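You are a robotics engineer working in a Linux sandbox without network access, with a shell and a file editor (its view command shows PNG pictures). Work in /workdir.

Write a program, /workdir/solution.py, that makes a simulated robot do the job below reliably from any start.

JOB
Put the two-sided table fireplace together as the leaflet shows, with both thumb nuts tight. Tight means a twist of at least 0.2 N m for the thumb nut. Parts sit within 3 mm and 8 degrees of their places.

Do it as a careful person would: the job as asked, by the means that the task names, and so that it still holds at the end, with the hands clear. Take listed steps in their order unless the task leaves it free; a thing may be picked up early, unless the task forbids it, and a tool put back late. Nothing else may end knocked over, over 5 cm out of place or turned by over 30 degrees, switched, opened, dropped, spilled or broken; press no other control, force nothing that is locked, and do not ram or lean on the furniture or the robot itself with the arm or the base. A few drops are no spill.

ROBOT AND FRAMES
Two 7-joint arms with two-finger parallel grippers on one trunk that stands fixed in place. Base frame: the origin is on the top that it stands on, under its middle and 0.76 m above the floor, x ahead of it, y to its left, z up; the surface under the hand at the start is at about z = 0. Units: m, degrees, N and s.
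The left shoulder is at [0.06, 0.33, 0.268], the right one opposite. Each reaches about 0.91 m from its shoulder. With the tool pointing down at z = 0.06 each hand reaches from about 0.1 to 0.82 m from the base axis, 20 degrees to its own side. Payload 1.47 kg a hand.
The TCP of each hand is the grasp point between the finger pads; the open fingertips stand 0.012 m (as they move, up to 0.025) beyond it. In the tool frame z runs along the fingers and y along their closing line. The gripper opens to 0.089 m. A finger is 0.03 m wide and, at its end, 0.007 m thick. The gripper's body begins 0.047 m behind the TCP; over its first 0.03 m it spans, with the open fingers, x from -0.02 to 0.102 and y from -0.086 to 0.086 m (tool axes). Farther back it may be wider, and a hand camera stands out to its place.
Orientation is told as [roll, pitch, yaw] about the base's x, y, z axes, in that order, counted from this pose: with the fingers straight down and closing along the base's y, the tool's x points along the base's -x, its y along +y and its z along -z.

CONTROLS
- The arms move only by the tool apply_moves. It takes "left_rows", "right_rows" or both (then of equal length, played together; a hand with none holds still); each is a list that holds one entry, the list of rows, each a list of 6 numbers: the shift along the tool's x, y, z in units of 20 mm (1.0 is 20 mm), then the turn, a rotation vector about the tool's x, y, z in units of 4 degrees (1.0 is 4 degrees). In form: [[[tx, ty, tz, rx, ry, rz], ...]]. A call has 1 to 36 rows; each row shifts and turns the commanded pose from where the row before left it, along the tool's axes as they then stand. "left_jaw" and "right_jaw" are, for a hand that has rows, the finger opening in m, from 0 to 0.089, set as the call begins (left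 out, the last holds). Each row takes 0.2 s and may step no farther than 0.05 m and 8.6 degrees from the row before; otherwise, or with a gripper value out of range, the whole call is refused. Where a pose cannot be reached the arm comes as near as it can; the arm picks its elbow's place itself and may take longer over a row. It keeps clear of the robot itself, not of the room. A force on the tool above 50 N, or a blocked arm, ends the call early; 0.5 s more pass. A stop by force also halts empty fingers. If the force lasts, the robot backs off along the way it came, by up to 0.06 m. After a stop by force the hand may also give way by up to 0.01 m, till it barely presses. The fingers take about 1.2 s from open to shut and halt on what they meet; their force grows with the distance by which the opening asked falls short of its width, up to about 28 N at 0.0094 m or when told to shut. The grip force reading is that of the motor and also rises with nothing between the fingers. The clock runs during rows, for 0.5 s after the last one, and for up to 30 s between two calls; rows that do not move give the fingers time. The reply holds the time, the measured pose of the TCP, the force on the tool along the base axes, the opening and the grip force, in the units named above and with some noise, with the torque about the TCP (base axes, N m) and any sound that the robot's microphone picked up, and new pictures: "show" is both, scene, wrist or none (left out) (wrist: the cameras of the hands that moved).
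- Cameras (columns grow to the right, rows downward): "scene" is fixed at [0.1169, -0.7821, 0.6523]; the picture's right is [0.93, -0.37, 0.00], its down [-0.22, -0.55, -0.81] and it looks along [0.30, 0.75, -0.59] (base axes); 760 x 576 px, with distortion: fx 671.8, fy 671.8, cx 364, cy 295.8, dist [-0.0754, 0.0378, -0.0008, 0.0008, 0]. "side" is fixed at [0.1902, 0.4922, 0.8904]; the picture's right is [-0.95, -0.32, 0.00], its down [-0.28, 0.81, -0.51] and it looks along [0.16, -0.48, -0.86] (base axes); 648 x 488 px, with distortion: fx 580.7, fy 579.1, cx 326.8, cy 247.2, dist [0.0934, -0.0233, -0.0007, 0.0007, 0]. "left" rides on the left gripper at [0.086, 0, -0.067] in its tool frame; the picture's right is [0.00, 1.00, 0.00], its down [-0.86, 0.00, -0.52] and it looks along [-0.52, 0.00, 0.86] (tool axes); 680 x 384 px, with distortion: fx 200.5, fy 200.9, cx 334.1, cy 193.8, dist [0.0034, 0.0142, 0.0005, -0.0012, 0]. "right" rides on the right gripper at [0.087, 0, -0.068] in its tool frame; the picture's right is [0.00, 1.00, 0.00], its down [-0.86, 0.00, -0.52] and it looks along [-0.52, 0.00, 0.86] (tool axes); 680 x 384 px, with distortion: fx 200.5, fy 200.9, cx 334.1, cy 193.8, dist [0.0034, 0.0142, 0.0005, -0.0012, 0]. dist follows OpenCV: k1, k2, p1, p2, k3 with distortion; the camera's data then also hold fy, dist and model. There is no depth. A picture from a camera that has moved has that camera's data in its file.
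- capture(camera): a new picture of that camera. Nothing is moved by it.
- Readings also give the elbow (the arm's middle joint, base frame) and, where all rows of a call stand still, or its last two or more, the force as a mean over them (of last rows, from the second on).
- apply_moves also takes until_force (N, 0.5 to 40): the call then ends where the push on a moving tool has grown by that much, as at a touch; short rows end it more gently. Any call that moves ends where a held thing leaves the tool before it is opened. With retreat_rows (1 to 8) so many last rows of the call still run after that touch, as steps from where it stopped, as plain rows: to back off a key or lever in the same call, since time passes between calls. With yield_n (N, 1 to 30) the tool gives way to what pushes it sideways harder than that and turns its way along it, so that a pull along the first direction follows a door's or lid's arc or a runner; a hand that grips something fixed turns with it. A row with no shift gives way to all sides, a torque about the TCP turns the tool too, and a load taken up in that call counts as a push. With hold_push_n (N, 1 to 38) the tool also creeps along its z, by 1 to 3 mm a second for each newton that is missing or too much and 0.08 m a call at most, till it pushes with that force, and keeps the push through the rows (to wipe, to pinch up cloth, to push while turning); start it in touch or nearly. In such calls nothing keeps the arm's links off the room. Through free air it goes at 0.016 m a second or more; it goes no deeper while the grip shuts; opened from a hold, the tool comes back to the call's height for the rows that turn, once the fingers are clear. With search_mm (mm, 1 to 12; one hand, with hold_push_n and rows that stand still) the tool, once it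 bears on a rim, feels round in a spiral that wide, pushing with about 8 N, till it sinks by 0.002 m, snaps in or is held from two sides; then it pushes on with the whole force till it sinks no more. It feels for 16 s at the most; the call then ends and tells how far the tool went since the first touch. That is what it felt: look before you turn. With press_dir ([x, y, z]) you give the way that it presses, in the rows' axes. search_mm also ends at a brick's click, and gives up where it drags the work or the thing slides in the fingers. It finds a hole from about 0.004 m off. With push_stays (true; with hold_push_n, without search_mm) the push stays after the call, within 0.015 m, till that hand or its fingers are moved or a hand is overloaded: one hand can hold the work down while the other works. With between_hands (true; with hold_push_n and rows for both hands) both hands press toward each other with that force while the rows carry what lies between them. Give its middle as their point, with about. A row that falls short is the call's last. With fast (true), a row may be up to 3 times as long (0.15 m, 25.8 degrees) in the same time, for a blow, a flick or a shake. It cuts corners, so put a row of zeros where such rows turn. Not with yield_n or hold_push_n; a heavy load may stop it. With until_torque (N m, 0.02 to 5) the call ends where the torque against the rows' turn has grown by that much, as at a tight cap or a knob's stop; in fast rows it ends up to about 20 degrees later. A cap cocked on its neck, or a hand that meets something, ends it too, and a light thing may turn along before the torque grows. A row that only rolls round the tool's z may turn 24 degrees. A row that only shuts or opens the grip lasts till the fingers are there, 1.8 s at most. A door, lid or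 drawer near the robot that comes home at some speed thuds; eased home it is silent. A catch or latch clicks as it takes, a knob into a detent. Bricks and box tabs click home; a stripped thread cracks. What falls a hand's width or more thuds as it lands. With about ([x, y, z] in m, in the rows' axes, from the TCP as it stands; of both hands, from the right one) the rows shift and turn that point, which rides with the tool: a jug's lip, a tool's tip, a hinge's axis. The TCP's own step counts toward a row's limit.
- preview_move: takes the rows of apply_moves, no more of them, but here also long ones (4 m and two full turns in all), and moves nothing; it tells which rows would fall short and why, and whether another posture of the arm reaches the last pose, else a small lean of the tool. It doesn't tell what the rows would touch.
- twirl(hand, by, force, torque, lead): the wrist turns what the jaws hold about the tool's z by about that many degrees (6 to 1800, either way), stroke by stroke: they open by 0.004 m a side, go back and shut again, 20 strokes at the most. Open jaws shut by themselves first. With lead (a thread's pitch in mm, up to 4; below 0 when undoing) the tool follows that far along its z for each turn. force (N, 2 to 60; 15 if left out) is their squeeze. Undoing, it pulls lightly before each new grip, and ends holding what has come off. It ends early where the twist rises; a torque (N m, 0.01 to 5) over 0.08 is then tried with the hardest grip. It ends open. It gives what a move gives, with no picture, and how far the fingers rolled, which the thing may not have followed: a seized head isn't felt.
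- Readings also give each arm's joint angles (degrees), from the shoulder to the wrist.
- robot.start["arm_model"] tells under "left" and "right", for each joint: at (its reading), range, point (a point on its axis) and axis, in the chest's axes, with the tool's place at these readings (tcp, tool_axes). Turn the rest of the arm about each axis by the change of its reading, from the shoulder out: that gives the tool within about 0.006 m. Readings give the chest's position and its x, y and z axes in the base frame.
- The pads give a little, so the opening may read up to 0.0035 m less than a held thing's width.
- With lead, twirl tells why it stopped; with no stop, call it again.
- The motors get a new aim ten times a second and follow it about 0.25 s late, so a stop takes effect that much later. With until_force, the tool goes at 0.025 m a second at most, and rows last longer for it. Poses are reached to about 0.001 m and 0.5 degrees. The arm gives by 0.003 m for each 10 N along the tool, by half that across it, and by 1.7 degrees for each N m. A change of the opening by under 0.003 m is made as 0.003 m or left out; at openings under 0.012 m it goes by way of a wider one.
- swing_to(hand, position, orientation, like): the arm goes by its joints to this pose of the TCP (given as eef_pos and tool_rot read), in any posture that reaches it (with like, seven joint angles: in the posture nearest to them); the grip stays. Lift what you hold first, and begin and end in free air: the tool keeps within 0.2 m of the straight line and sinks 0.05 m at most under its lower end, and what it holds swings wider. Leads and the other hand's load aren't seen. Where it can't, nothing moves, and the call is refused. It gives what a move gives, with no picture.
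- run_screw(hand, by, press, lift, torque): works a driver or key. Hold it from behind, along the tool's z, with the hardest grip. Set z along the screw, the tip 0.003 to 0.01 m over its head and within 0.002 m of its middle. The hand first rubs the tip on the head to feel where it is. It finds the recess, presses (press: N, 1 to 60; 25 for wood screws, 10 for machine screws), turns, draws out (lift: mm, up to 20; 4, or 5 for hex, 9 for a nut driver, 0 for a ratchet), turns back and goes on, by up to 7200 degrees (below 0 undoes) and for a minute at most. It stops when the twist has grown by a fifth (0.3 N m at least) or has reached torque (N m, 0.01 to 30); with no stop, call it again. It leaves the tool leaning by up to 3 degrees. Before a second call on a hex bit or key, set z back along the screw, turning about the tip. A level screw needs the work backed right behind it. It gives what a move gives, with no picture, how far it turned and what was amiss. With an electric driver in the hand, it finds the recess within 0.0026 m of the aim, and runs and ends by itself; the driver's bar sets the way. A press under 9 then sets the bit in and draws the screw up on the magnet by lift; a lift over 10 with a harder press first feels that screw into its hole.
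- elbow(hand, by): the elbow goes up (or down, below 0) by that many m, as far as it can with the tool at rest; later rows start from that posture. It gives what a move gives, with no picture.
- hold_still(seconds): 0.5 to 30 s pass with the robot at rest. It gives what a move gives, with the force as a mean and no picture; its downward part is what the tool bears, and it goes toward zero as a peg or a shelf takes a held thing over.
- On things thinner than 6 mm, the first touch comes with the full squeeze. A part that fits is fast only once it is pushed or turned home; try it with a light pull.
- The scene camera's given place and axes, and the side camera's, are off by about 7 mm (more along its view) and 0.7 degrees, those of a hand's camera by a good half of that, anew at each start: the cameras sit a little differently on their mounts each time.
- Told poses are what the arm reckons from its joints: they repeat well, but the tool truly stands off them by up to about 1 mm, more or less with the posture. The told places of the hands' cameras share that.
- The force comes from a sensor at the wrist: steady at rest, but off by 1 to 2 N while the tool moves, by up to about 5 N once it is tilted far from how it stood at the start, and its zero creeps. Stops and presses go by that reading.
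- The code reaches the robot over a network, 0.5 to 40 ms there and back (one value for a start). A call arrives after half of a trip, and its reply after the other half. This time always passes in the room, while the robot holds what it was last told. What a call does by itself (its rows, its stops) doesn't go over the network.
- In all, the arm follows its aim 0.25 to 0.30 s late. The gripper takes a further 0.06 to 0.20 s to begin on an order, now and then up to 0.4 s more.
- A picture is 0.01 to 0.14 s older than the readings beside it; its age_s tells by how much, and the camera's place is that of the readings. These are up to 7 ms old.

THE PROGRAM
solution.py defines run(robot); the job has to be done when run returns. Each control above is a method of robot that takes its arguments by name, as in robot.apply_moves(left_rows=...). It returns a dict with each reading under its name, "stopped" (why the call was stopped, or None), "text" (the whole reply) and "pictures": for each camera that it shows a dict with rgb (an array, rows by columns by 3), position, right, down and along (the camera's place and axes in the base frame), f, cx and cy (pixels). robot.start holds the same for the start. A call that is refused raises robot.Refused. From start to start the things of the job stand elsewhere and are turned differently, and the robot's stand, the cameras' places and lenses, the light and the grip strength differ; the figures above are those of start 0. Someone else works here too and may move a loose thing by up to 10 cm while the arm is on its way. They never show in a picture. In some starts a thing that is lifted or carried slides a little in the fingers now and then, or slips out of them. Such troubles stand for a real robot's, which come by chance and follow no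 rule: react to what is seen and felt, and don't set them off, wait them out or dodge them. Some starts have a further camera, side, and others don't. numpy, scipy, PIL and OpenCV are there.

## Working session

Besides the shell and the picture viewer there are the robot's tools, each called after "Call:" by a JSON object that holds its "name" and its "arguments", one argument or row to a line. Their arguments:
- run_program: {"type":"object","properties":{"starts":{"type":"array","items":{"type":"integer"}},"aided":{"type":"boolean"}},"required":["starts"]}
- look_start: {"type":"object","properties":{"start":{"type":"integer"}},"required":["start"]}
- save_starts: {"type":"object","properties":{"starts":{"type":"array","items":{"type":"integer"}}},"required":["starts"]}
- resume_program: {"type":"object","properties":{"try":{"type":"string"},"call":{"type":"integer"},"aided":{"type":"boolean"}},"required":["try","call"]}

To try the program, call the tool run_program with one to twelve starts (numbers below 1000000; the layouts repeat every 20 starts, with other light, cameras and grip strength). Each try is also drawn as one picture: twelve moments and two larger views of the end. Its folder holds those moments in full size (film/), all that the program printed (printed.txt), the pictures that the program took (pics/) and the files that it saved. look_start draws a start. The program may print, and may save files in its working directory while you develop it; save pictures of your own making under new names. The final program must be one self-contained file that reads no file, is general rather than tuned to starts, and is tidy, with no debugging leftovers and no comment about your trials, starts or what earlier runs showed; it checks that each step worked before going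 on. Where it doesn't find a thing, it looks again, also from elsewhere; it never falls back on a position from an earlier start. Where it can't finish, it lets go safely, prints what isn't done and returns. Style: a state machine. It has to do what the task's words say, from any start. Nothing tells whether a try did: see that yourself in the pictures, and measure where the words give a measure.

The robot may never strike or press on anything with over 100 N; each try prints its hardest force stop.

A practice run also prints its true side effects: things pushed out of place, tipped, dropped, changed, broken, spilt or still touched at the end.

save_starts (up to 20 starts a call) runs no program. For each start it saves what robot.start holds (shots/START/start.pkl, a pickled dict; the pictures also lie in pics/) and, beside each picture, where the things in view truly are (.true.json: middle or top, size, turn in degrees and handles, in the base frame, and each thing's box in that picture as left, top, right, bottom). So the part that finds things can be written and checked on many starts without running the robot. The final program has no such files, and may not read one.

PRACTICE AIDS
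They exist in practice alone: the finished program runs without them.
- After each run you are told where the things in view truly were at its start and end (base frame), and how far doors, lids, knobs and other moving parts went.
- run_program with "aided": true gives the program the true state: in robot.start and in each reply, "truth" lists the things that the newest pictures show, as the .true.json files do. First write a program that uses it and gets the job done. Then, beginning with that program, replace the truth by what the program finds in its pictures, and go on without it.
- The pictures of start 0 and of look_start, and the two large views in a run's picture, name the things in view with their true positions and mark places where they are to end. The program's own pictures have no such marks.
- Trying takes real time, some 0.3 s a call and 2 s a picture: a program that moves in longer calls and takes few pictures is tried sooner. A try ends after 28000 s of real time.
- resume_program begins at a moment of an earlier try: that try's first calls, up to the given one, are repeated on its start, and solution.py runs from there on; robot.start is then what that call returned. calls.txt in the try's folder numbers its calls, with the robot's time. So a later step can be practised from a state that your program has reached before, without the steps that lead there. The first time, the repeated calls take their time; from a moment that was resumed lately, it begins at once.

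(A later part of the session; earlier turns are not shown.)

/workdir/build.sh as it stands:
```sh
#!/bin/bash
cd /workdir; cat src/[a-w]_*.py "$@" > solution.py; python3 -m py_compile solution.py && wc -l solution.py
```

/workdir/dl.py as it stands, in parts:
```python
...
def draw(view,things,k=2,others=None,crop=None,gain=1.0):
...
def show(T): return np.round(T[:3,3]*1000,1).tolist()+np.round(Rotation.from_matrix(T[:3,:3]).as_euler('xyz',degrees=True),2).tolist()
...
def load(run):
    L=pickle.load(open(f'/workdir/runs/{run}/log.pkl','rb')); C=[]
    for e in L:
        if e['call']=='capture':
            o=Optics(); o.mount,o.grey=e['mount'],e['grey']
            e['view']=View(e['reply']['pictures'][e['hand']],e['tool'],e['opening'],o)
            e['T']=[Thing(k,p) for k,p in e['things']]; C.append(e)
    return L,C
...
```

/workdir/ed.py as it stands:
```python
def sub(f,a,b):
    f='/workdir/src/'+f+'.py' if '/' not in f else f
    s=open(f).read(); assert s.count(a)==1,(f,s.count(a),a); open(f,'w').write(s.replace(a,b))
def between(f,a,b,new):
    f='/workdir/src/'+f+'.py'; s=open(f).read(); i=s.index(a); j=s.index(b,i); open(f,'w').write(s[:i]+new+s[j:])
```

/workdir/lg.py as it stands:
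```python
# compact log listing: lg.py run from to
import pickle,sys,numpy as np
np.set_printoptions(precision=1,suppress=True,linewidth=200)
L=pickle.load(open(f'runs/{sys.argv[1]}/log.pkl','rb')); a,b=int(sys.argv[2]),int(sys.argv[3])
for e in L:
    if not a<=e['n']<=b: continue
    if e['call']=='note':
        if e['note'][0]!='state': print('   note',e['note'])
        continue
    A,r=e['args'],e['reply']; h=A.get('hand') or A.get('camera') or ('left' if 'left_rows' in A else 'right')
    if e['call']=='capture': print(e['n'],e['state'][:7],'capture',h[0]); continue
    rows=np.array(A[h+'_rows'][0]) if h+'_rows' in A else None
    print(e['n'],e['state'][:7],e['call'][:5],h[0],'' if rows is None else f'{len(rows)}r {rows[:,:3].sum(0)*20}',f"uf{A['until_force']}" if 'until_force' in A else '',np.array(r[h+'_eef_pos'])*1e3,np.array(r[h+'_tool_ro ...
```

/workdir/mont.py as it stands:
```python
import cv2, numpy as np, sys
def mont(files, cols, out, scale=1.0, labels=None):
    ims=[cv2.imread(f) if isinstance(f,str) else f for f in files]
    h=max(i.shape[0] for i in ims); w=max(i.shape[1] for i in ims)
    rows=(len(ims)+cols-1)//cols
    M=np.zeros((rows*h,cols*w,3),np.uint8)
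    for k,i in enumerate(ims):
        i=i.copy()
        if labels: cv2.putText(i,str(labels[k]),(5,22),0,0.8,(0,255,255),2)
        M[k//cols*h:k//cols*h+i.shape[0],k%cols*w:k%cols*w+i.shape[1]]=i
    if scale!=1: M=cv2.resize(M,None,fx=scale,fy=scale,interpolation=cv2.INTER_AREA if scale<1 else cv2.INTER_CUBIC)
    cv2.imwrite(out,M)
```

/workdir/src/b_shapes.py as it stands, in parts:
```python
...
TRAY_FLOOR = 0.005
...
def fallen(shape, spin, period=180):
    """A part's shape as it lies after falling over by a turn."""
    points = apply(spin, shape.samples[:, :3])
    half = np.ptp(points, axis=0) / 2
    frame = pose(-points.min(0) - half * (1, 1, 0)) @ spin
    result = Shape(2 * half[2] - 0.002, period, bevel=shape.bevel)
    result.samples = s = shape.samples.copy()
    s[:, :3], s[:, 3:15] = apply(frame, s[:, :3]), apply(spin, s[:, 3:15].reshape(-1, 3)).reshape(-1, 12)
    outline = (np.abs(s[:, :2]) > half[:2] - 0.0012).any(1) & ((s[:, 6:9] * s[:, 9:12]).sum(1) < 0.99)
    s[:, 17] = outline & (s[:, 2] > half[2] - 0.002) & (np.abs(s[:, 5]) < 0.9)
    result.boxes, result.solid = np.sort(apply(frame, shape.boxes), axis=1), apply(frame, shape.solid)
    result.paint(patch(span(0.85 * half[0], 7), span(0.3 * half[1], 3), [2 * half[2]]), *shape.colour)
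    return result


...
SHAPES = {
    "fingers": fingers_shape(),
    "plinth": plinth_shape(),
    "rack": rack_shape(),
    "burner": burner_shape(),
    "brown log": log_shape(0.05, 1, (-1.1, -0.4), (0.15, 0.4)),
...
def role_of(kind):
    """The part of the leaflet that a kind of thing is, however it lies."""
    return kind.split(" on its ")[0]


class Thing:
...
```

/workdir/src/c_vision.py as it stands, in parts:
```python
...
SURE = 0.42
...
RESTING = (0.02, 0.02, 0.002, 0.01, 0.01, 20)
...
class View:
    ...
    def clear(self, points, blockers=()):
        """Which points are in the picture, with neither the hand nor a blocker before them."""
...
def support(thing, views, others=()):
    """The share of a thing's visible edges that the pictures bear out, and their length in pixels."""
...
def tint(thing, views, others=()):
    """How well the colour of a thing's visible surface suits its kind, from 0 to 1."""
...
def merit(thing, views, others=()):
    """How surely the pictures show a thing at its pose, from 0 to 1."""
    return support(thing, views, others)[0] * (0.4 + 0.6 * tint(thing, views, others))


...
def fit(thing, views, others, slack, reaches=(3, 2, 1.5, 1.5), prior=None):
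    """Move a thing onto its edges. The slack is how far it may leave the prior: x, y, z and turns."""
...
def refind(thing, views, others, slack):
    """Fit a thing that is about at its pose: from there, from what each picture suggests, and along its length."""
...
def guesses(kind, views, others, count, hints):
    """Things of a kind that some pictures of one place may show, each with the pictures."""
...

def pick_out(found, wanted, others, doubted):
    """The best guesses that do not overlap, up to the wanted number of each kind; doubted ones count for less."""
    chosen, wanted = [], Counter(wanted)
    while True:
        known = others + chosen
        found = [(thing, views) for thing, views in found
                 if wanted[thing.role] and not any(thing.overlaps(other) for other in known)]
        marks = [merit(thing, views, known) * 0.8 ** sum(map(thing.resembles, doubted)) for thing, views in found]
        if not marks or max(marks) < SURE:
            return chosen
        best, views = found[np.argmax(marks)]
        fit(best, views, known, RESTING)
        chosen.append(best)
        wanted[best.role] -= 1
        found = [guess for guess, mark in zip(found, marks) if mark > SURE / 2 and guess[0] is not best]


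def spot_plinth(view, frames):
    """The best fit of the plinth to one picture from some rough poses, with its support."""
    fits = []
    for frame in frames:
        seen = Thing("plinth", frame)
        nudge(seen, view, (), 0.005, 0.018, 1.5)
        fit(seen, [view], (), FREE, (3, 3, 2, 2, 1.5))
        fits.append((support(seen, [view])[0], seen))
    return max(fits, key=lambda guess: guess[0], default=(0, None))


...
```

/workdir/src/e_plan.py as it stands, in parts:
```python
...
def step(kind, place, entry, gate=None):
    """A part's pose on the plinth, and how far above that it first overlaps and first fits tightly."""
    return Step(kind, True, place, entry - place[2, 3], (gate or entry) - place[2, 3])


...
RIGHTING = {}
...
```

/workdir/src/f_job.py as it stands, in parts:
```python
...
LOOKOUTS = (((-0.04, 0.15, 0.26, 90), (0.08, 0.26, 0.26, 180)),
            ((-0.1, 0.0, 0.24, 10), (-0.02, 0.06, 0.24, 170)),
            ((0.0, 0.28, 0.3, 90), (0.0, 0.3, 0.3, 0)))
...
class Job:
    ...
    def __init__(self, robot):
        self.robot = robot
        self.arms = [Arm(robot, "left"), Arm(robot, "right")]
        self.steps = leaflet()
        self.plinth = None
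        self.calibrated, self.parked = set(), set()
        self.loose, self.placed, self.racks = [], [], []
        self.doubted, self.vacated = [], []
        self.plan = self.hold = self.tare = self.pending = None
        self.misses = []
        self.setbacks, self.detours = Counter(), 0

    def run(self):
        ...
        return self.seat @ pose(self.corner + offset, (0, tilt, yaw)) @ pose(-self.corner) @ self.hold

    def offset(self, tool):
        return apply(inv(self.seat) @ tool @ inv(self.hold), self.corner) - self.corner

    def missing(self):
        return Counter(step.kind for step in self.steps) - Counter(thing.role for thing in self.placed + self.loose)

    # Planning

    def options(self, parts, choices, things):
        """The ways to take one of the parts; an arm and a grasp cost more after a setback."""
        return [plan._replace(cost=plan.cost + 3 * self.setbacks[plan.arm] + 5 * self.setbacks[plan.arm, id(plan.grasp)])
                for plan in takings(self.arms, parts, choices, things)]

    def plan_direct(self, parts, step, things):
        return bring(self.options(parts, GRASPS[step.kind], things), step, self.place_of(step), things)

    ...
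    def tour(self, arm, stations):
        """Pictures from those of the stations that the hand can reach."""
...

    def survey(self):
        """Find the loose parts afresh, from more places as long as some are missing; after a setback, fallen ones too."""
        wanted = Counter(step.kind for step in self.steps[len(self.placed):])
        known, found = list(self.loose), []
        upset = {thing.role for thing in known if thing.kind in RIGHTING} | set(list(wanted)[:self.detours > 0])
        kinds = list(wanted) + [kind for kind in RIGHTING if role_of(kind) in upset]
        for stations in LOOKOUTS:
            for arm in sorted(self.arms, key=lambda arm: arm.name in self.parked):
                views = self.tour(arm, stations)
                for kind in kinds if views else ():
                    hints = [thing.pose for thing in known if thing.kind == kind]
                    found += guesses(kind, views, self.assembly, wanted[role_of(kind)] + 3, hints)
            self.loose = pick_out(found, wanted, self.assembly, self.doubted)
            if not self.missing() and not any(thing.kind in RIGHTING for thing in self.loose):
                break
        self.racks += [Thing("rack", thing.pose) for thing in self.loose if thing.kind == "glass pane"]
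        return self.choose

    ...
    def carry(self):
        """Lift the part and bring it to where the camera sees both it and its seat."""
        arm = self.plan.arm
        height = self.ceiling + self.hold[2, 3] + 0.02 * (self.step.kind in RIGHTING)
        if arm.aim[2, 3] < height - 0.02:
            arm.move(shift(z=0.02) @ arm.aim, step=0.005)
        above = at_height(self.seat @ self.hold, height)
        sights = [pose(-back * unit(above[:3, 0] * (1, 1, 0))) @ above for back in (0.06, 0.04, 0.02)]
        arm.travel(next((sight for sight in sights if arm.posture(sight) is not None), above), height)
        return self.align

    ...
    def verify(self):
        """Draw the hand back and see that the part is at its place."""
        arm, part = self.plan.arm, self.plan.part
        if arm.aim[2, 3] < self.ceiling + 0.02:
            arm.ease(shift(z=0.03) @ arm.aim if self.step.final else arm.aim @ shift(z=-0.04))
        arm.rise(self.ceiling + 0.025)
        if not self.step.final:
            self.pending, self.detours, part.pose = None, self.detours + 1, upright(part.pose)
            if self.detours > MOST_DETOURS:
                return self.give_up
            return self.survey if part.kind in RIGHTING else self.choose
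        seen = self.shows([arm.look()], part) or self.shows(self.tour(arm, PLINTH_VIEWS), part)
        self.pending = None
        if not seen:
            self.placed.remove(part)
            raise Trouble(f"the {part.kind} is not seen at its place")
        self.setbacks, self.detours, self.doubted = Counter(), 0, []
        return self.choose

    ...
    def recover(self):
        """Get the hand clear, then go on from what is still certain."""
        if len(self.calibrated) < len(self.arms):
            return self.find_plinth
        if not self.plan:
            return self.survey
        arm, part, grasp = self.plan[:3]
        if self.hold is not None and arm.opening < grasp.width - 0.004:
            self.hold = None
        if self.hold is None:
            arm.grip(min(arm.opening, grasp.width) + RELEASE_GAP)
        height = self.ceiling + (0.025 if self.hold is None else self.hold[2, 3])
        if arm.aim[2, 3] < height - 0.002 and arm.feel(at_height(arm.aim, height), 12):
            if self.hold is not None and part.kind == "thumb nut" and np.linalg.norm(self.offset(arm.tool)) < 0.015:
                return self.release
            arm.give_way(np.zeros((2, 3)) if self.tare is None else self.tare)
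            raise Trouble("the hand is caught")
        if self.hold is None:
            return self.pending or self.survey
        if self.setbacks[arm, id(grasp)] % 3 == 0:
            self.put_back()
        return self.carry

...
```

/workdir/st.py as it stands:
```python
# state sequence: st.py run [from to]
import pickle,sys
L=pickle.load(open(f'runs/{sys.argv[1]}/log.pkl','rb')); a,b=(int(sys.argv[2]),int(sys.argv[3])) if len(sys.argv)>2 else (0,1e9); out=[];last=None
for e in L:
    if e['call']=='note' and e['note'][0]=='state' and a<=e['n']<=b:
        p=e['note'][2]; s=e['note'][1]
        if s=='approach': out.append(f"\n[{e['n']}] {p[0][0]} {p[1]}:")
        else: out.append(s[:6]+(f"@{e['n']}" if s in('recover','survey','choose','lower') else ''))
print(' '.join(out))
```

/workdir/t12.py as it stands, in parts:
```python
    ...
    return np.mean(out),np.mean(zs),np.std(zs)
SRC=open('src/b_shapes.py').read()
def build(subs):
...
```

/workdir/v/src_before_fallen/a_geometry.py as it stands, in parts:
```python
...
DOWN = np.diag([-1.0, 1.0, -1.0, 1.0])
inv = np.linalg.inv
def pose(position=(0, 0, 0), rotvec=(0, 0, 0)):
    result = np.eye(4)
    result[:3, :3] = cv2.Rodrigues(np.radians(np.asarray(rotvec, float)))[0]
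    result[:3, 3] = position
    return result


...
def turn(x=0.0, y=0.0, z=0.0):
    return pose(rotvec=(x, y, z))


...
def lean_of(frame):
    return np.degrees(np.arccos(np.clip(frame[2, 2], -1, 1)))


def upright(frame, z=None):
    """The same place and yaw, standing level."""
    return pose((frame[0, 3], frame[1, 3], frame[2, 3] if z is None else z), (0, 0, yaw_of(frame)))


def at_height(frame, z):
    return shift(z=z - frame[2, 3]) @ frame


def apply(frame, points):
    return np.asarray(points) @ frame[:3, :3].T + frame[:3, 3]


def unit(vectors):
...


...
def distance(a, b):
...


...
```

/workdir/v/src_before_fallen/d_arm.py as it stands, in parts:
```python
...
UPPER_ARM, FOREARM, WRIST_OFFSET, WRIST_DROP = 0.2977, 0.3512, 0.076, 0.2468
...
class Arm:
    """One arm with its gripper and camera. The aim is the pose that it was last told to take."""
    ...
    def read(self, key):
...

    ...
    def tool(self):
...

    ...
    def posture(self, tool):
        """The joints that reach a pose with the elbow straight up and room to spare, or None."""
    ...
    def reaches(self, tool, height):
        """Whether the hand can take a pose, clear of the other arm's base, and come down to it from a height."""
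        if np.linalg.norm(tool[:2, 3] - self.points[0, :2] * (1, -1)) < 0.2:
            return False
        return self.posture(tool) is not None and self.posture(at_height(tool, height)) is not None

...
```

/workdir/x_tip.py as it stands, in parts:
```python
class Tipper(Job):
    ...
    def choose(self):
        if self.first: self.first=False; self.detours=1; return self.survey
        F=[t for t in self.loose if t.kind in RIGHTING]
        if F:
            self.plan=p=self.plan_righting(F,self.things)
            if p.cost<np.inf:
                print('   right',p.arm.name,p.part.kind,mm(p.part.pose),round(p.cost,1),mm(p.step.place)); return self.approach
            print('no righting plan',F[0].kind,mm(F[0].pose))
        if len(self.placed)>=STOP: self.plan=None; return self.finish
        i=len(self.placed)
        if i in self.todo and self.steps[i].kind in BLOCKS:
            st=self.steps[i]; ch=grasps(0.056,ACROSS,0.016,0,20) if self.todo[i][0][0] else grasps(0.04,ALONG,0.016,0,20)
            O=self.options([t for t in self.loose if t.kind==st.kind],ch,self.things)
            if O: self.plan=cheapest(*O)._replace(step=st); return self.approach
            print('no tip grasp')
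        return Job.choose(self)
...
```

Call:
{"name": "resume_program", "arguments": {
  "try": "022_start19",
  "call": 308
}}

```text
start 19: the program ran to its end; ended at 1826 s after 305 calls; force stops 0; side effects: none; picture: runs/023_start19/film.png
truly, at the start (base frame, m): burner middle [0.408, 0.233, 0.035], turned -88.0 degrees; brown log middle [0.466, 0.233, 0.014], turned -92.0 degrees; white log middle [0.245, -0.22, 0.014], turned 0.0 degrees; sandstone block middle [0.21, 0.281, 0.023], turned -2.0 degrees; sandstone block middle [0.35, 0.185, 0.023], turned -1.0 degrees; slate block middle [0.21, 0.185, 0.023], turned 0.0 degrees; slate block middle [0.28, 0.281, 0.023], turned 1.0 degrees; sandstone block middle [0.35, 0.281, 0.023], turned 2.0 degrees; sandstone block middle [0.28, 0.185, 0.023], turned 3.0 degrees; glass pane middle [0.415, -0.215, 0.066], turned 0.0 degrees; glass pane middle [0.415, -0.257, 0.066], turned 0.0 degrees; fireplace hood middle [0.34, -0.355, 0.029], turned 0.0 degrees; thumb nut middle [0.212, -0.269, 0.013], turned 90.0 degrees; thumb nut middle [0.282, -0.269, 0.013], turned 90.0 degrees; kettle lid middle [0.484, 0.446, 0.215], turned to -0.0 degrees (shut 0.0, open 82.0); leaflet middle [0.605, -0.035, 0.133], turned -90.0 degrees
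truly, at the end (base frame, m): burner middle [0.37, -0.035, 0.05], turned 90.0 degrees; brown log middle [0.37, -0.035, 0.059], turned -90.0 degrees; white log middle [0.369, -0.035, 0.077], turned -90.0 degrees; sandstone block middle [0.21, 0.281, 0.023], turned -2.0 degrees; sandstone block middle [0.229, -0.162, 0.018], turned 0.0 degrees; slate block middle [0.371, -0.134, 0.09], turned -90.0 degrees; slate block middle [0.28, 0.281, 0.023], turned 1.0 degrees; sandstone block middle [0.37, 0.065, 0.054], turned 90.0 degrees; sandstone block middle [0.37, -0.134, 0.054], turned 90.0 degrees; glass pane middle [0.415, -0.215, 0.066], turned 0.0 degrees; glass pane middle [0.415, -0.257, 0.066], turned 0.0 degrees; fireplace hood middle [0.34, -0.355, 0.029], turned 0.0 degrees; thumb nut middle [0.212, -0.269, 0.013], turned 90.0 degrees; thumb nut middle [0.282, -0.269, 0.013], turned 90.0 degrees; water jug middle [0.24, 0.52, 0.105], turned 110.0 degrees; kettle middle [0.457, 0.454, 0.114], turned 165.0 degrees
truly, parts that move: kettle lid turns from 0 (shut) to 82 (open) degrees: -0 at the start, -0 to -0 on the way, -0 at the end
   right left sandstone block on its end [229.5, 29.5, -0.3, 0.0, -0.0, -3.0] 0.1 [229.6, -113.9, 15.3, -0.0, -87.3, 157.4]
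carry: TIPPED slate block
  [362] step 5
   right right slate block on its side [218.2, 184.8, 3.5, -0.0, -0.0, 89.5] 3.3 [229.6, -33.9, 15.3, -45.2, -45.2, 81.5]
approach: the right arm refused a move: it found no way there; nothing moved
  [397] step 5
   right left slate block on its side [216.4, 187.0, 2.9, -0.0, -0.0, 89.0] 3.7 [229.6, -33.9, 15.3, -45.2, -45.2, 81.5]
carry: the left arm refused a move: it found no way there; nothing moved
  [443] step 5
carry: the left arm refused a move: it found no way there; nothing moved
  [443] step 5
carry: the left arm refused a move: it found no way there; nothing moved
  [443] step 5
   right right slate block on its side [216.9, 187.9, 2.8, -0.0, -0.0, 89.2] 6.7 [229.6, 46.1, 15.3, -0.0, -87.3, 157.4]
approach: the slate block on its side is not where it was seen
  [495] step 5
   right right slate block on its side [217.9, 187.1, 2.6, -0.0, -0.0, 89.0] 10.4 [229.6, -33.9, 15.3, -45.2, -45.2, 81.5]
Not done: place the slate block, place the sandstone block, place the sandstone block, place the glass pane, place the glass pane, place the hood, place the thumb nut, place the thumb nut
```

```bash
cd /workdir && python3 st.py 023_start19; cat > t44.py <<'E'
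exec(open('dl.py').read())
L=pickle.load(open('runs/023_start19/log.pkl','rb'))
class R: start=pickle.load(open('shots/19/start.pkl','rb'))
A={h:Arm(R,h) for h in('left','right')}
for e in L:
    if e['call']!='note' and e['n'] in (323,324,325,326,395,396,397,441,442,443,444,445,446,447,448):
        r=e['reply']; print(e['n'],e['state'],e['call'],[(r[h+'_eef_pos'],r[h+'_tool_rot']) for h in A], e['args'].get('like') and np.round(e['args']['like']))
for e in L:
    if e['call']=='note' and e['note'][1]=='carry' and 440<e['n']<444:
        H=e['note'][3]; pl=pose((.2296,-.0339,.0153),(-45.2,-45.2,81.5))
        for spin in (0,180):
            t=pl@turn(z=spin)@H
            print(spin,show(t@DOWN),lean_of(t@DOWN),[A['left'].posture(pose(-b*unit(t[:3,0]*(1,1,0)))@at_height(t,.23)) for b in (0,.06)])
E
python3 t44.py
```

```text
choose@308 
[308] l sandstone block on its end: grasp carry align lower@328 releas verify survey@332 choose@345 
[345] l slate block: grasp carry recove@362 survey@364 choose@397 
[397] r slate block on its side: recove@397 survey@398 choose@431 
[431] l slate block on its side: grasp carry recove@443 carry recove@443 carry recove@443 carry align lower@450 releas verify survey@455 choose@488 
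[488] r slate block on its side: recove@495 survey@497 choose@530 
[530] r slate block on its side: grasp carry align lower@550 releas verify survey@554 choose@567 
[567] r slate block: grasp carry align enter lower@600 releas verify choose@607 finish report
323 align hold_still [([0.2295, -0.0906, 0.2499], [-0.1, -28.7, 90.0]), ([0.2924, -0.5647, 0.42], [0.1, -0.2, -90.3])] NoneTraceback (most recent call last):
  File "/workdir/t44.py", line 7, in <module>
    r=e['reply']; print(e['n'],e['state'],e['call'],[(r[h+'_eef_pos'],r[h+'_tool_rot']) for h in A], e['args'].get('like') and np.round(e['args']['like']))
                                                      ~^^^^^^^^^^^^^^
KeyError: 'left_eef_pos'
```

```bash
cd /workdir && sed -i "s/if e\['call'\]!='note' and e\['n'\] in (.*):/if e['call'] not in('note','capture') and e['n'] in (322,396,441,442,443,444,445,531,532,533,543,544,545):/" t44.py && python3 t44.py
```

```text
322 carry swing_to [([0.2295, -0.091, 0.2497], [-0.2, -28.8, 90.0]), ([0.2924, -0.5647, 0.42], [0.1, -0.2, -90.3])] [ 73.  20.   0.  87.  -8. 101. -17.]
396 survey hold_still [([0.3452, 0.496, 0.4202], [-0.2, 0.1, 89.9]), ([0.3702, -0.4, 0.2999], [-0.2, 0.2, -90.2])] None
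441 grasp apply_moves [([0.2301, 0.1848, 0.0435], [0.0, -29.1, 179.5]), ([0.2932, -0.5635, 0.4202], [0.0, 0.1, -90.2])] None
442 carry apply_moves [([0.2301, 0.1851, 0.063], [0.0, -29.1, 179.5]), ([0.2932, -0.5635, 0.4202], [0.0, 0.1, -90.2])] None
443 carry apply_moves [([0.2301, 0.1848, 0.2401], [0.0, -29.0, 179.5]), ([0.2932, -0.5634, 0.4202], [0.0, 0.1, -90.2])] None
444 carry swing_to [([0.1699, 0.1858, 0.2383], [0.0, -29.1, 179.5]), ([0.2932, -0.5635, 0.4202], [0.0, 0.1, -90.2])] [ 32. -40.   0. 149.  15.  96.  30.]
445 align hold_still [([0.1705, 0.1857, 0.2383], [0.0, -29.0, 179.5]), ([0.2932, -0.5634, 0.4202], [0.0, 0.1, -90.2])] None
531 approach swing_to [([0.345, 0.4965, 0.42], [-0.1, 0.1, 90.2]), ([0.2934, -0.5631, 0.4201], [-0.1, -0.1, -90.0])] [ -30.  -26.    0.  110.    0.   96. -120.]
532 approach swing_to [([0.345, 0.4965, 0.42], [0.0, 0.0, 90.1]), ([0.2292, 0.1867, 0.2051], [-0.1, 28.8, -1.4])] [  61.   25.    0.   89.   26.   81. -125.]
533 approach hold_still [([0.345, 0.4965, 0.4199], [0.0, 0.0, 90.1]), ([0.2292, 0.1868, 0.2052], [-0.1, 28.8, -1.3])] None
543 carry apply_moves [([0.345, 0.4965, 0.4199], [0.0, 0.0, 90.1]), ([0.2328, 0.1838, 0.2396], [-0.1, 28.9, -1.1])] None
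544 carry swing_to [([0.3451, 0.4965, 0.4199], [0.0, 0.0, 90.1]), ([0.2633, -0.0339, 0.2381], [0.0, -28.9, -0.1])] [ 70. -30.   0. 149. -33.  56. -92.]
545 align hold_still [([0.345, 0.4965, 0.42], [0.0, 0.0, 90.1]), ([0.2633, -0.0335, 0.2378], [0.0, -28.9, 0.0])] None
0 [203.0, -33.9, 45.5, -0.01, 29.01, 179.97] 29.013597352693804 [array([ 82.98, -18.31,  -0.  , 139.35, -33.8 ,  59.87, 100.52]), array([ 93.1 , -18.47,  -0.  , 138.67, -32.19,  65.33, 108.22])]
180 [190.8, -33.9, 25.9, 0.23, -87.01, -0.25] 87.01359514929491 [array([109.09,   7.52,  -0.  , 139.27, -72.29,  97.75, -31.51]), array([ 99.15,   5.25,  -0.  , 142.38, -80.7 ,  92.33, -31.96])]
0 [203.0, -33.9, 45.5, -0.01, 29.01, 179.97] 29.013597352693804 [array([ 82.98, -18.31,  -0.  , 139.35, -33.8 ,  59.87, 100.52]), array([ 93.1 , -18.47,  -0.  , 138.67, -32.19,  65.33, 108.22])]
180 [190.8, -33.9, 25.9, 0.23, -87.01, -0.25] 87.01359514929491 [array([109.09,   7.52,  -0.  , 139.27, -72.29,  97.75, -31.51]), array([ 99.15,   5.25,  -0.  , 142.38, -80.7 ,  92.33, -31.96])]
0 [203.0, -33.9, 45.5, -0.01, 29.01, 179.97] 29.013597352693804 [array([ 82.98, -18.31,  -0.  , 139.35, -33.8 ,  59.87, 100.52]), array([ 93.1 , -18.47,  -0.  , 138.67, -32.19,  65.33, 108.22])]
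180 [190.8, -33.9, 25.9, 0.23, -87.01, -0.25] 87.01359514929491 [array([109.09,   7.52,  -0.  , 139.27, -72.29,  97.75, -31.51]), array([ 99.15,   5.25,  -0.  , 142.38, -80.7 ,  92.33, -31.96])]
0 [203.0, -33.9, 45.5, -0.01, 29.01, 179.97] 29.013597352693804 [array([ 82.98, -18.31,  -0.  , 139.35, -33.8 ,  59.87, 100.52]), array([ 93.1 , -18.47,  -0.  , 138.67, -32.19,  65.33, 108.22])]
180 [190.8, -33.9, 25.9, 0.23, -87.01, -0.25] 87.01359514929491 [array([109.09,   7.52,  -0.  , 139.27, -72.29,  97.75, -31.51]), array([ 99.15,   5.25,  -0.  , 142.38, -80.7 ,  92.33, -31.96])]
```

```bash
cd /workdir && python3 - <<'E'
exec(open('ed.py').read())
sub('d_arm','''        if np.linalg.norm(tool[:2, 3] - self.points[0, :2] * (1, -1)) < 0.2:
            return False
''','''        hand = apply(tool, [(0, 0, 0), (0, 0, -WRIST_DROP)])
        if np.linalg.norm(hand[:, :2] - self.points[0, :2] * (1, -1), axis=1).min() < 0.2:
            return False
''')
sub('f_job','''        sights = [pose(-back * unit(above[:3, 0] * (1, 1, 0))) @ above for back in (0.06, 0.04, 0.02)]
''','''        sights = [pose(-back * unit(above[:3, 0] * (1, 1, 0))) @ above for back in (0.06, 0.04, 0.02) if self.step.final]
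''')
E
cat > t45.py <<'E'
exec(open('dl.py').read())
L,C=load('023_start19'); V=[e for e in C if 488<e['n']<=495]; ims=[]
T=V[0]['T']; part=[t for t in T if 'on its' in t.kind][0]; views=[]
for e in V:
    views.append(e['view']); m=refind(part,views,T,RESTING); print(e['n'],m,support(part,views[-1:],T),show(part.pose))
    ims.append(draw(e['view'],[part],3,T,crop=600,gain=1.4))
cv2.imwrite('v/m.png',np.hstack(ims))
E
python3 t45.py
```

```text
491 0.6632855832004237 (np.float64(0.6632855832004237), np.float64(378.28657779663826)) [220.6, 184.7, 4.7, -0.0, -0.0, 89.91]
495 0.5334466910413549 (np.float64(0.4455005774086915), np.float64(584.9695974353897)) [221.0, 184.7, 5.5, -0.0, -0.0, 89.4]
```

View /workdir/v/m.png

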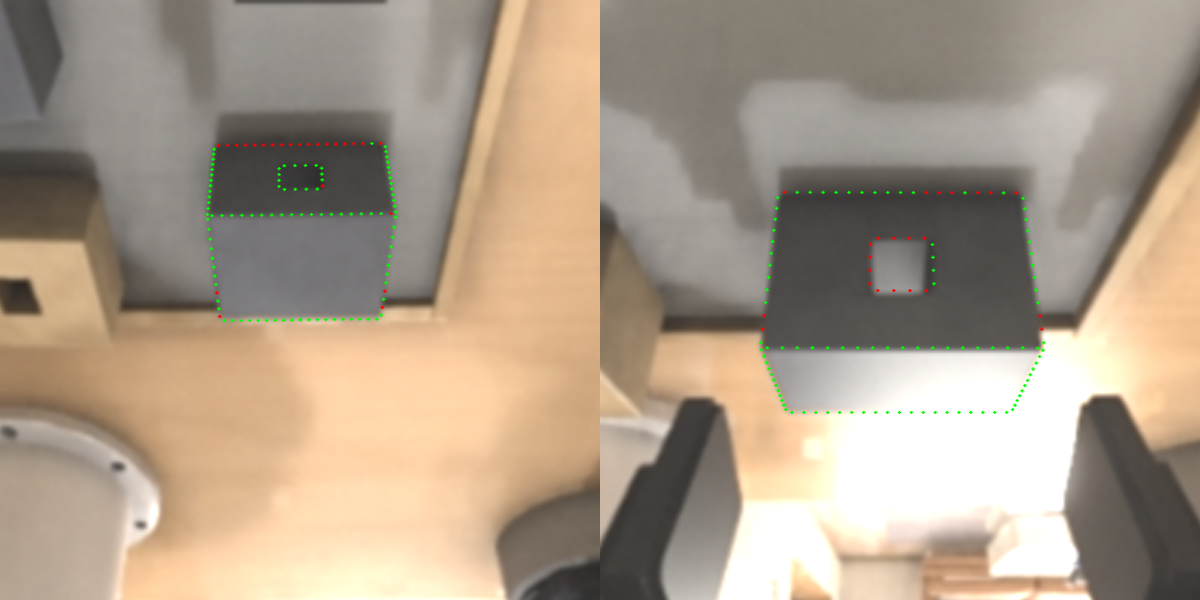

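```bash
cd /workdir && python3 - <<'E'
exec(open('ed.py').read())
sub('b_shapes','''    outline = (np.abs(s[:, :2]) > half[:2] - 0.0012).any(1) & ((s[:, 6:9] * s[:, 9:12]).sum(1) < 0.99)
''','''    holes = (s[:, 6:9] * s[:, 9:12]).sum(1) > 0.99
    outline = (np.abs(s[:, :2]) > half[:2] - 0.0012).any(1) & ~holes
    s[holes, 12:15] = 0
''')
E
python3 t45.py; python3 st.py 016_start1 90 135; python3 -c "
import pickle;print(sorted(pickle.load(open('/workdir/runs/016_start1/snaps.pkl','rb'))))"; python3 lg.py 016_start1 114 122 | cut -c1-170; sed -n 116,122p runs/016_start1/calls.txt
```

```text
491 0.6633531713922013 (np.float64(0.6633531713922013), np.float64(378.3015935100387)) [220.6, 184.7, 4.7, -0.0, -0.0, 89.91]
495 0.6556465557945705 (np.float64(0.6648944412374436), np.float64(587.7935471137171)) [221.3, 184.7, 6.2, -0.0, -0.0, 88.93]
enter lower@99 releas verify choose@106 
[106] r white log: grasp carry recove@120 survey@121
[38, 74, 106, 157, 170, 187, 228, 241, 282, 295, 336, 349, 390]
114 approac hold_ r   [ 190.4 -215.1   56.3] [  -0.1  -15.  -140.9] F [-0.3  0.5 -0.9] w 32.0  
115 approac capture r
116 grasp apply r 1r [-1.5  0.3  0.4]  [ 189.8 -215.8   56.2] [  -0.1  -15.  -140.9] F [-0.3  0.3 -0.8] w 32.0  
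117 grasp apply r 9r [ 6.3  0.  23.5] uf3 [ 189.2 -216.4   32.4] [  -0.1  -15.  -140.9] F [ 0.   0.3 -0.9] w 32.0  
118 grasp apply r 1r [0. 0. 0.]  [ 189.2 -216.5   32.3] [  -0.1  -15.  -141.4] F [-0.2  0.2 -0.6] w 20.1  
119 carry apply r 5r [ -5.2   0.  -19.3]  [ 189.5 -216.3   52.2] [  -0.1  -15.  -141.4] F [-0.1  0.4 -1.1] w 20.1 [-147.6   60.5   19.9] 
120 carry apply r 5r [ -41.6    0.  -155.4]  [ 189.2 -215.5  211.4] [  -0.2  -14.9 -141.4] F [-0.3  0.2 -0.9] w 0.0 [-146.7   60.8  179.1] the held thing left the tool; 
121 recover apply r 1r [0. 0. 0.]  [ 189.2 -215.6  211.2] [  -0.2  -15.  -141.4] F [-0.3  0.3 -1. ] w 8.2  
122 survey swing r   [ 329.3 -321.6  260.3] [  0.1   0.  -90.2] F [ 0.4  0.1 -0.1] w 8.2  
116 261.4 s apply_moves
117 263.8 s apply_moves
118 265.1 s apply_moves
119 266.7 s apply_moves
120 268.3 s apply_moves
121 269.5 s apply_moves
122 271.9 s swing_to
```

```bash
cd /workdir && python3 - <<'E'
exec(open('ed.py').read())
sub('/workdir/x_tip.py',"if self.first: self.first=False; self.detours=1; return self.survey","""if self.first:
            self.first=False; self.detours=1; self.parked=set(); self.pending=None
            for a in self.arms: a.aim=a.tool
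            return self.survey""")
E
cat > x_cfg.py <<'E'
TODO={}
STOP=3
FIRST=True
RESUME=('016_start1',106)
E
./build.sh x_rec.py x_cfg.py x_tip.py
```

```text
1771 solution.py
```

Call:
{"name": "resume_program", "arguments": {
  "try": "016_start1",
  "call": 121
}}

```text
start 1: the program ran to its end; ended at 1153 s after 227 calls; force stops 0; side effects: none; picture: runs/024_start1/film.png
truly, at the start (base frame, m): burner middle [0.391, 0.175, 0.035], turned -89.0 degrees; brown log middle [0.449, 0.174, 0.014], turned -93.0 degrees; white log middle [0.169, -0.232, 0.009], turned 39.0 degrees; sandstone block middle [0.194, 0.225, 0.023], turned -3.0 degrees; sandstone block middle [0.333, 0.127, 0.023], turned -2.0 degrees; slate block middle [0.194, 0.152, 0.023], turned 4.0 degrees; slate block middle [0.264, 0.205, 0.023], turned -151.0 degrees; sandstone block middle [0.334, 0.223, 0.023], turned 1.0 degrees; sandstone block middle [0.263, 0.128, 0.023], turned 2.0 degrees; glass pane middle [0.415, -0.265, 0.066], turned 0.0 degrees; glass pane middle [0.415, -0.307, 0.066], turned 0.0 degrees; fireplace hood middle [0.34, -0.405, 0.029], turned 0.0 degrees; thumb nut middle [0.258, -0.296, 0.013], turned 1.0 degrees; thumb nut middle [0.3, -0.307, 0.013], turned 175.0 degrees; kettle lid middle [0.484, 0.396, 0.215], turned to -0.0 degrees (shut 0.0, open 82.0); fireplace plinth middle [0.37, -0.085, 0.078], turned -90.0 degrees
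truly, at the end (base frame, m): burner middle [0.371, -0.085, 0.05], turned -90.0 degrees; brown log middle [0.371, -0.085, 0.059], turned -90.0 degrees; white log middle [0.218, -0.085, 0.01], turned -90.0 degrees; sandstone block middle [0.194, 0.225, 0.023], turned -3.0 degrees; sandstone block middle [0.333, 0.127, 0.023], turned -2.0 degrees; slate block middle [0.194, 0.152, 0.023], turned 4.0 degrees; slate block middle [0.264, 0.205, 0.023], turned -151.0 degrees; sandstone block middle [0.334, 0.223, 0.023], turned 1.0 degrees; sandstone block middle [0.263, 0.128, 0.023], turned 2.0 degrees; glass pane middle [0.415, -0.265, 0.066], turned 0.0 degrees; glass pane middle [0.415, -0.307, 0.066], turned 0.0 degrees; fireplace hood middle [0.339, -0.404, 0.029], turned 0.0 degrees; thumb nut middle [0.258, -0.296, 0.013], turned 1.0 degrees; thumb nut middle [0.3, -0.307, 0.013], turned 175.0 degrees; kettle lid middle [0.484, 0.396, 0.215], turned to -0.0 degrees (shut 0.0, open 82.0); kettle middle [0.457, 0.404, 0.114], turned 165.0 degrees
truly, parts that move: kettle lid turns from 0 (shut) to 82 (open) degrees: -0 at the start, -0 to -0 on the way, -0 at the end
   right right white log on its side [529.9, -234.6, 0.4, 0.0, -0.0, 91.7] 10.3 [229.3, -5.1, 2.0, -23.5, -23.5, 87.8]
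approach: the white log on its side is not where it was seen
  [147] step 2
   right left white log on its side [191.6, -205.1, 6.2, -0.0, 0.0, 37.8] 10.2 [229.3, -85.1, 2.0, -23.5, -23.5, 87.8]
no righting plan white log on its side [425.1, -347.9, 6.7, -0.0, 0.0, 0.6]
align: the right hand met something on its way
  [265] step 2
align: the right hand met something on its way
  [271] step 2
align: the right hand met something on its way
  [277] step 2
no righting plan white log on its side [425.1, -347.9, 6.7, -0.0, 0.0, 0.6]
align: the right hand met something on its way
  [306] step 2
align: the right hand met something on its way
  [312] step 2
align: the right hand met something on its way
  [318] step 2
Not done: place the white log, place the sandstone block, place the sandstone block, place the slate block, place the slate block, place the sandstone block, place the sandstone block, place the glass pane, place the glass pane, place the hood, place the thumb nut, place the thumb nut
```

```bash
cd /workdir; python3 st.py 024_start1; python3 - <<'E'
exec(open('/workdir/dl.py').read())
S=pickle.load(open('runs/024_start1/snaps.pkl','rb'))
for n in S: print(n,[(k[1],show(k[2])[:3],show(k[2])[5]) for k in S[n]['d']['loose'] if 'log' in k[1]])
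E
python3 lg.py 024_start1 186 202 | cut -c1-170
```

```text
choose@106 survey@106 choose@144 
[144] r white log on its side: recove@147 survey@148 choose@184 
[184] l white log on its side: grasp carry align lower@203 releas verify survey@212 choose@248 
[248] r hood: grasp carry align recove@265 carry align recove@271 carry align recove@277 carry align lower@285 releas verify choose@289 
[289] r hood: grasp carry align recove@306 carry align recove@312 carry align recove@318 carry align lower@326 releas verify give_u finish report
106 [('white log', [169.1, -232.2, 1.3], 38.4)]
144 [('white log on its side', [529.9, -234.6, 0.4], 91.66)]
184 [('white log on its side', [191.6, -205.1, 6.2], 37.77)]
248 [('white log on its side', [425.1, -347.9, 6.7], 0.64)]
289 [('white log on its side', [425.1, -347.9, 6.7], 0.64)]
186 approac hold_ r   [ 258.7 -593.9  420. ] [  0.1   0.  -89.9] F [ 0.1  0.6 -0.3] w 16.0  
187 approac capture l
188 approac apply l 1r [-0.9 -1.   0. ]  [ 206.5 -192.   205.2] [   0.     0.1 -141.1] F [-0.3  0.9 -0.7] w 28.6  
189 approac apply l 35r [  0.    0.  145.8] uf4 [ 206.4 -192.1   57.7] [  -0.1    0.1 -141.1] F [-0.5  0.8 -0.6] w 28.6  
190 approac hold_ r   [ 258.6 -593.9  420. ] [  0.1   0.  -89.9] F [ 0.   0.4 -0.1] w 16.0  
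191 approac capture l
192 grasp apply l 1r [-0.8  0.3  0. ]  [ 206.  -193.    58.3] [   0.     0.1 -141.6] F [-0.4  0.8 -0.6] w 28.6  
193 grasp apply l 9r [ 0.   0.  25.4] uf3 [ 205.6 -193.5   32.7] [   0.     0.1 -141.6] F [-0.5  0.9 -0.3] w 28.6  
194 grasp apply l 1r [0. 0. 0.]  [ 205.6 -193.5   32.7] [   0.     0.1 -141.6] F [-0.5  0.9 -0.4] w 18.0  
195 carry apply l 5r [  0.   0. -20.]  [ 206.3 -193.1   53.2] [  -0.1    0.1 -141.6] F [-0.6  0.8 -0.8] w 18.0 [120.3 -24.2  35.3] 
196 carry apply l 5r [   0.     0.  -178.9]  [ 205.2 -192.3  231.1] [  -0.2    0.2 -141.6] F [-0.7  0.9 -1.2] w 18.0 [119.4  63.8 189.9] 
197 carry swing l   [ 212.7 -104.8  232.7] [-29.9  -0.2  90. ] F [-0.4 -0.3 -0.7] w 18.0 [ -0.4 100.9 175.5] 
198 align hold_ r   [ 258.7 -593.8  420. ] [  0.1   0.  -89.9] F [ 0.2  0.6 -0.2] w 16.0 [ -0.2 100.9 175.8] 
199 align capture l
200 align apply l 1r [-0.  -0.4  0.3]  [ 213.8 -105.1  232.9] [-29.9  -0.1  90. ] F [ 0.1 -0.2 -0.9] w 18.0 [ -0.  102.1 176.2] 
201 align apply l 35r [ -0.8 101.7 166.2] uf4 [ 208.  -106.3   39.3] [-30.2   0.3  90.1] F [-0.1  0.1 -0.7] w 18.0 [ 1.3  0.4 11.4] 
202 align hold_ r   [ 258.7 -593.8  420. ] [  0.1   0.  -89.9] F [ 0.1  0.5 -0.3] w 16.0 [ 1.1  0.2 11.6] 
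```

```bash
cd /workdir && cat > t46.py <<'E'
# fallen guesses judged by all survey views: t46.py run a b role
exec(open('dl.py').read())
L,C=load(sys.argv[1]); a,b,role=int(sys.argv[2]),int(sys.argv[3]),sys.argv[4]
S=[e for e in C if a<=e['n']<=b and e['state']=='survey']; groups=[[S[0]]]
for e in S[1:]:
    if e['hand']==groups[-1][-1]['hand'] and len(groups[-1])<2: groups[-1].append(e)
    else: groups.append([e])
V=[e['view'] for e in S]; A=[t for t in S[-1]['T'] if t.role!=role or t in S[-1]['T'][:1+S[0]['step']]]; R=[]
for g in groups:
    views=[e['view'] for e in g]
    for k in SHAPES:
        if role_of(k)==role:
            for t,_ in guesses(k,views,A[:1+S[0]['step']],4,[]):
                m=merit(t,views,A)
                if m>.3:
                    fit(t,V,A,RESTING); R.append((merit(t,V,A),m,g[0]['n'],t))
R.sort(key=lambda r:-r[0])
for r in R[:9]: print(round(r[0],2),round(r[1],2),r[2],r[3].kind[len(role):],show(r[3].pose)[:3],show(r[3].pose)[5])
t=R[0][3]; ims=[cv2.resize(draw(v,[t],5,A,crop=400,gain=1.2),(300,300)) for v in V]; ims=(ims+[ims[0]*0]*12)[:12]
cv2.imwrite('v/m.png',np.vstack([np.hstack(ims[:6]),np.hstack(ims[6:])]))
E
python3 t46.py 024_start1 106 144 "white log"; echo; python3 t46.py 024_start1 212 248 "white log"
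```

```text
0.53 0.62 118  on its side [526.6, -235.1, 5.6] 91.48
0.52 0.45 131  on its side [524.6, -240.1, 8.7] 91.31
0.51 0.5 118  on its side [428.3, -347.3, -0.5] 0.99
0.48 0.46 118  on its side [457.2, -346.8, 0.2] 1.07
0.48 0.57 144  on its side [424.1, -347.5, 5.9] 0.59
0.47 0.53 144  on its side [452.2, -347.1, 5.1] 0.95
0.47 0.42 118  on its side [191.0, -206.5, 1.9] 38.65
0.45 0.61 131  on its side [191.2, -205.0, 2.5] 40.06
0.41 0.63 124  on its side [191.6, -205.0, 5.8] 37.38

0.52 0.6 222  on its side [525.1, -232.7, 8.0] 91.43
0.51 0.45 235  on its side [524.5, -239.6, 9.1] 91.56
0.46 0.49 235  on its side [221.0, -85.2, -0.0] 85.2
0.44 0.43 222  on its side [429.9, -347.3, -1.0] 0.53
0.43 0.5 248  on its side [452.1, -347.3, 5.3] 0.78
0.42 0.41 215  on its side [223.1, -80.8, 3.9] 89.47
0.41 0.41 235  on its slant [221.2, -85.0, -1.0] 90.09
0.41 0.56 248  on its side [425.6, -347.5, 5.1] 0.31
0.4 0.37 222  on its side [459.3, -346.9, -1.5] 1.28
```

View /workdir/v/m.png

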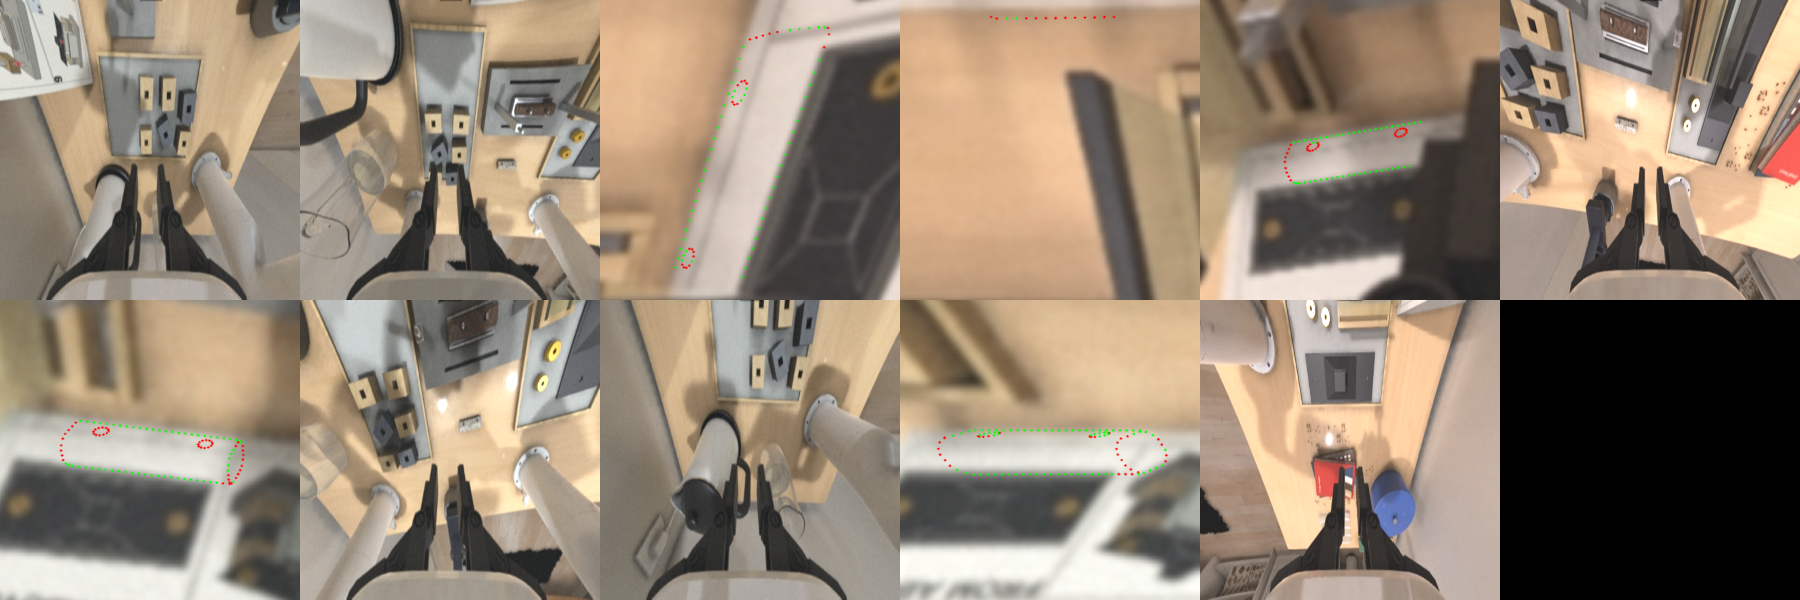

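```bash
cd /workdir && python3 - <<'E'
exec(open('ed.py').read())
between('c_vision','def pick_out(','def spot_plinth','''def pick_out(found, wanted, others, trust):
    """The best and most trusted guesses that do not overlap, up to the wanted number of each part."""
    chosen, wanted = [], Counter(wanted)
    while True:
        known = others + chosen
        found = [(thing, views) for thing, views in found
                 if wanted[thing.role] and trust(thing) > 0 and not any(map(thing.overlaps, known))]
        marks = [merit(thing, views, known) for thing, views in found]
        if not marks or max(marks) < SURE:
            return chosen
        best, views = found[np.argmax([(mark >= SURE) * mark * trust(thing) for mark, (thing, _) in zip(marks, found)])]
        fit(best, views, known, RESTING)
        chosen.append(best)
        wanted[best.role] -= 1
        found = [guess for guess, mark in zip(found, marks) if mark > SURE / 2 and guess[0] is not best]


''')
sub('f_job',"self.doubted, self.vacated = [], []","self.doubted, self.vacated, self.traces = [], [], []")
sub('f_job','''    # Planning
''','''    def trust(self, thing):
        """Less for a thing that was not borne out before, and for a fallen one far from where such a part has been."""
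        gaps = [distance(thing.pose, trace.pose) for trace in self.traces if trace.role == thing.role]
        stray = min(gaps, default=1) / 0.2 if thing.kind in RIGHTING else 0
        return (1 - stray ** 2) * 0.8 ** sum(map(thing.resembles, self.doubted))

    # Planning
''')
between('f_job','    def survey(self):','        self.racks +=','''    def survey(self):
        """Find the loose parts afresh, from more places as long as some are missing or in doubt."""
        wanted = Counter(step.kind for step in self.steps[len(self.placed):])
        known, found = self.loose, []
        self.traces += known
        upset = {thing.role for thing in known if thing.kind in RIGHTING} | set(list(wanted)[:bool(self.traces)])
        kinds = list(wanted) + [kind for kind in RIGHTING if role_of(kind) in upset]
        for stations in LOOKOUTS:
            for arm in sorted(self.arms, key=lambda arm: arm.name in self.parked):
                views = self.tour(arm, stations)
                for kind in kinds if views else ():
                    hints = [thing.pose for thing in known if thing.role == role_of(kind)]
                    found += guesses(kind, views, self.assembly, wanted[role_of(kind)] + 3, hints)
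            self.loose = pick_out(found, wanted, self.assembly, self.trust)
            if not self.missing() and all(self.trust(thing) == 1 for thing in self.loose):
                break
''')
sub('f_job','''            self.hold = None
        if self.hold is None:
            arm.grip''','''            part.pose, self.hold = upright(arm.tool @ inv(self.hold), TRAY_FLOOR), None
        if self.hold is None:
            arm.grip''')
sub('f_job','''            return self.survey if part.kind in RIGHTING else self.choose''','''            return self.survey if self.trust(part) < 1 or part.kind in RIGHTING else self.choose''')
sub('f_job','''        self.misses = []

    def give_up''','''        self.doubted.append(Thing(self.step.kind, self.step.place))
        self.misses = []

    def give_up''')
E
cat > t47.py <<'E'
exec(open('dl.py').read())
L,C=load('024_start1'); S=[e for e in C if 212<=e['n']<=248]; ims=[]
for e in S:
    v=e['view']; row=[]
    for k,yaw in (('white log on its slant',90),('white log on its slant',-90),('white log on its side',90),('white log',90)):
        t=Thing(k,pose((.221,-.085,0),(0,0,yaw))); A=e['T'][:3]
        if v.clear(t.solid,A).mean()<.8: continue
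        fit(t,[v],A,RESTING,(4,3,2,1.5)); print(e['n'],k[9:],yaw,np.round([support(t,[v],A)[0],tint(t,[v],A)],2),show(t.pose)[:3],end=' | ')
        row.append(cv2.resize(draw(v,[t],6,A,crop=480,gain=1.),(330,330)))
    if row: print(); ims.append(np.hstack(row))
cv2.imwrite('v/m.png',np.vstack(ims[:4]))
E
python3 t47.py
```

```text
218  on its slant 90 [0.42 0.97] [221.9, -82.6, -0.5] | 218  on its slant -90 [0.53 0.99] [224.0, -83.0, -0.2] | 218  on its side 90 [0.41 0.82] [222.2, -84.1, 0.2] | 218  90 [0.44 1.  ] [221.4, -85.0, -0.5] | 
225  on its slant 90 [0.43 0.92] [222.5, -87.1, 0.1] | 225  on its slant -90 [0.61 0.81] [224.0, -87.3, -0.1] | 225  on its side 90 [0.43 0.83] [222.2, -86.2, -0.2] | 225  90 [0.52 0.87] [221.8, -84.4, -0.2] | 
228  on its slant 90 [0.4 1. ] [221.1, -86.3, 0.2] | 228  on its slant -90 [0.42 1.  ] [221.0, -86.4, 0.2] | 228  on its side 90 [0.57 0.83] [222.3, -86.5, 0.5] | 228  90 [0.35 0.96] [221.1, -85.8, -0.2] | 
231  on its slant 90 [0.39 1.  ] [222.4, -84.7, -0.0] | 231  on its slant -90 [0.37 1.  ] [223.0, -86.3, 0.2] | 231  on its side 90 [0.44 0.99] [222.7, -86.0, 0.1] | 231  90 [0.37 1.  ] [221.9, -85.5, -0.0] | 
235  on its slant 90 [0.46 1.  ] [221.3, -84.9, -0.3] | 235  on its slant -90 [0.46 1.  ] [221.1, -84.8, -0.5] | 235  on its side 90 [0.59 1.  ] [222.2, -84.8, -0.6] | 235  90 [0.35 1.  ] [221.2, -84.7, -0.3] | 
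238  on its slant 90 [0.43 1.  ] [221.6, -83.9, -0.1] | 238  on its slant -90 [0.37 1.  ] [222.1, -82.8, 0.0] | 238  on its side 90 [0.46 1.  ] [222.1, -83.0, -0.2] | 238  90 [0.35 1.  ] [221.1, -84.3, -0.0] | 
```

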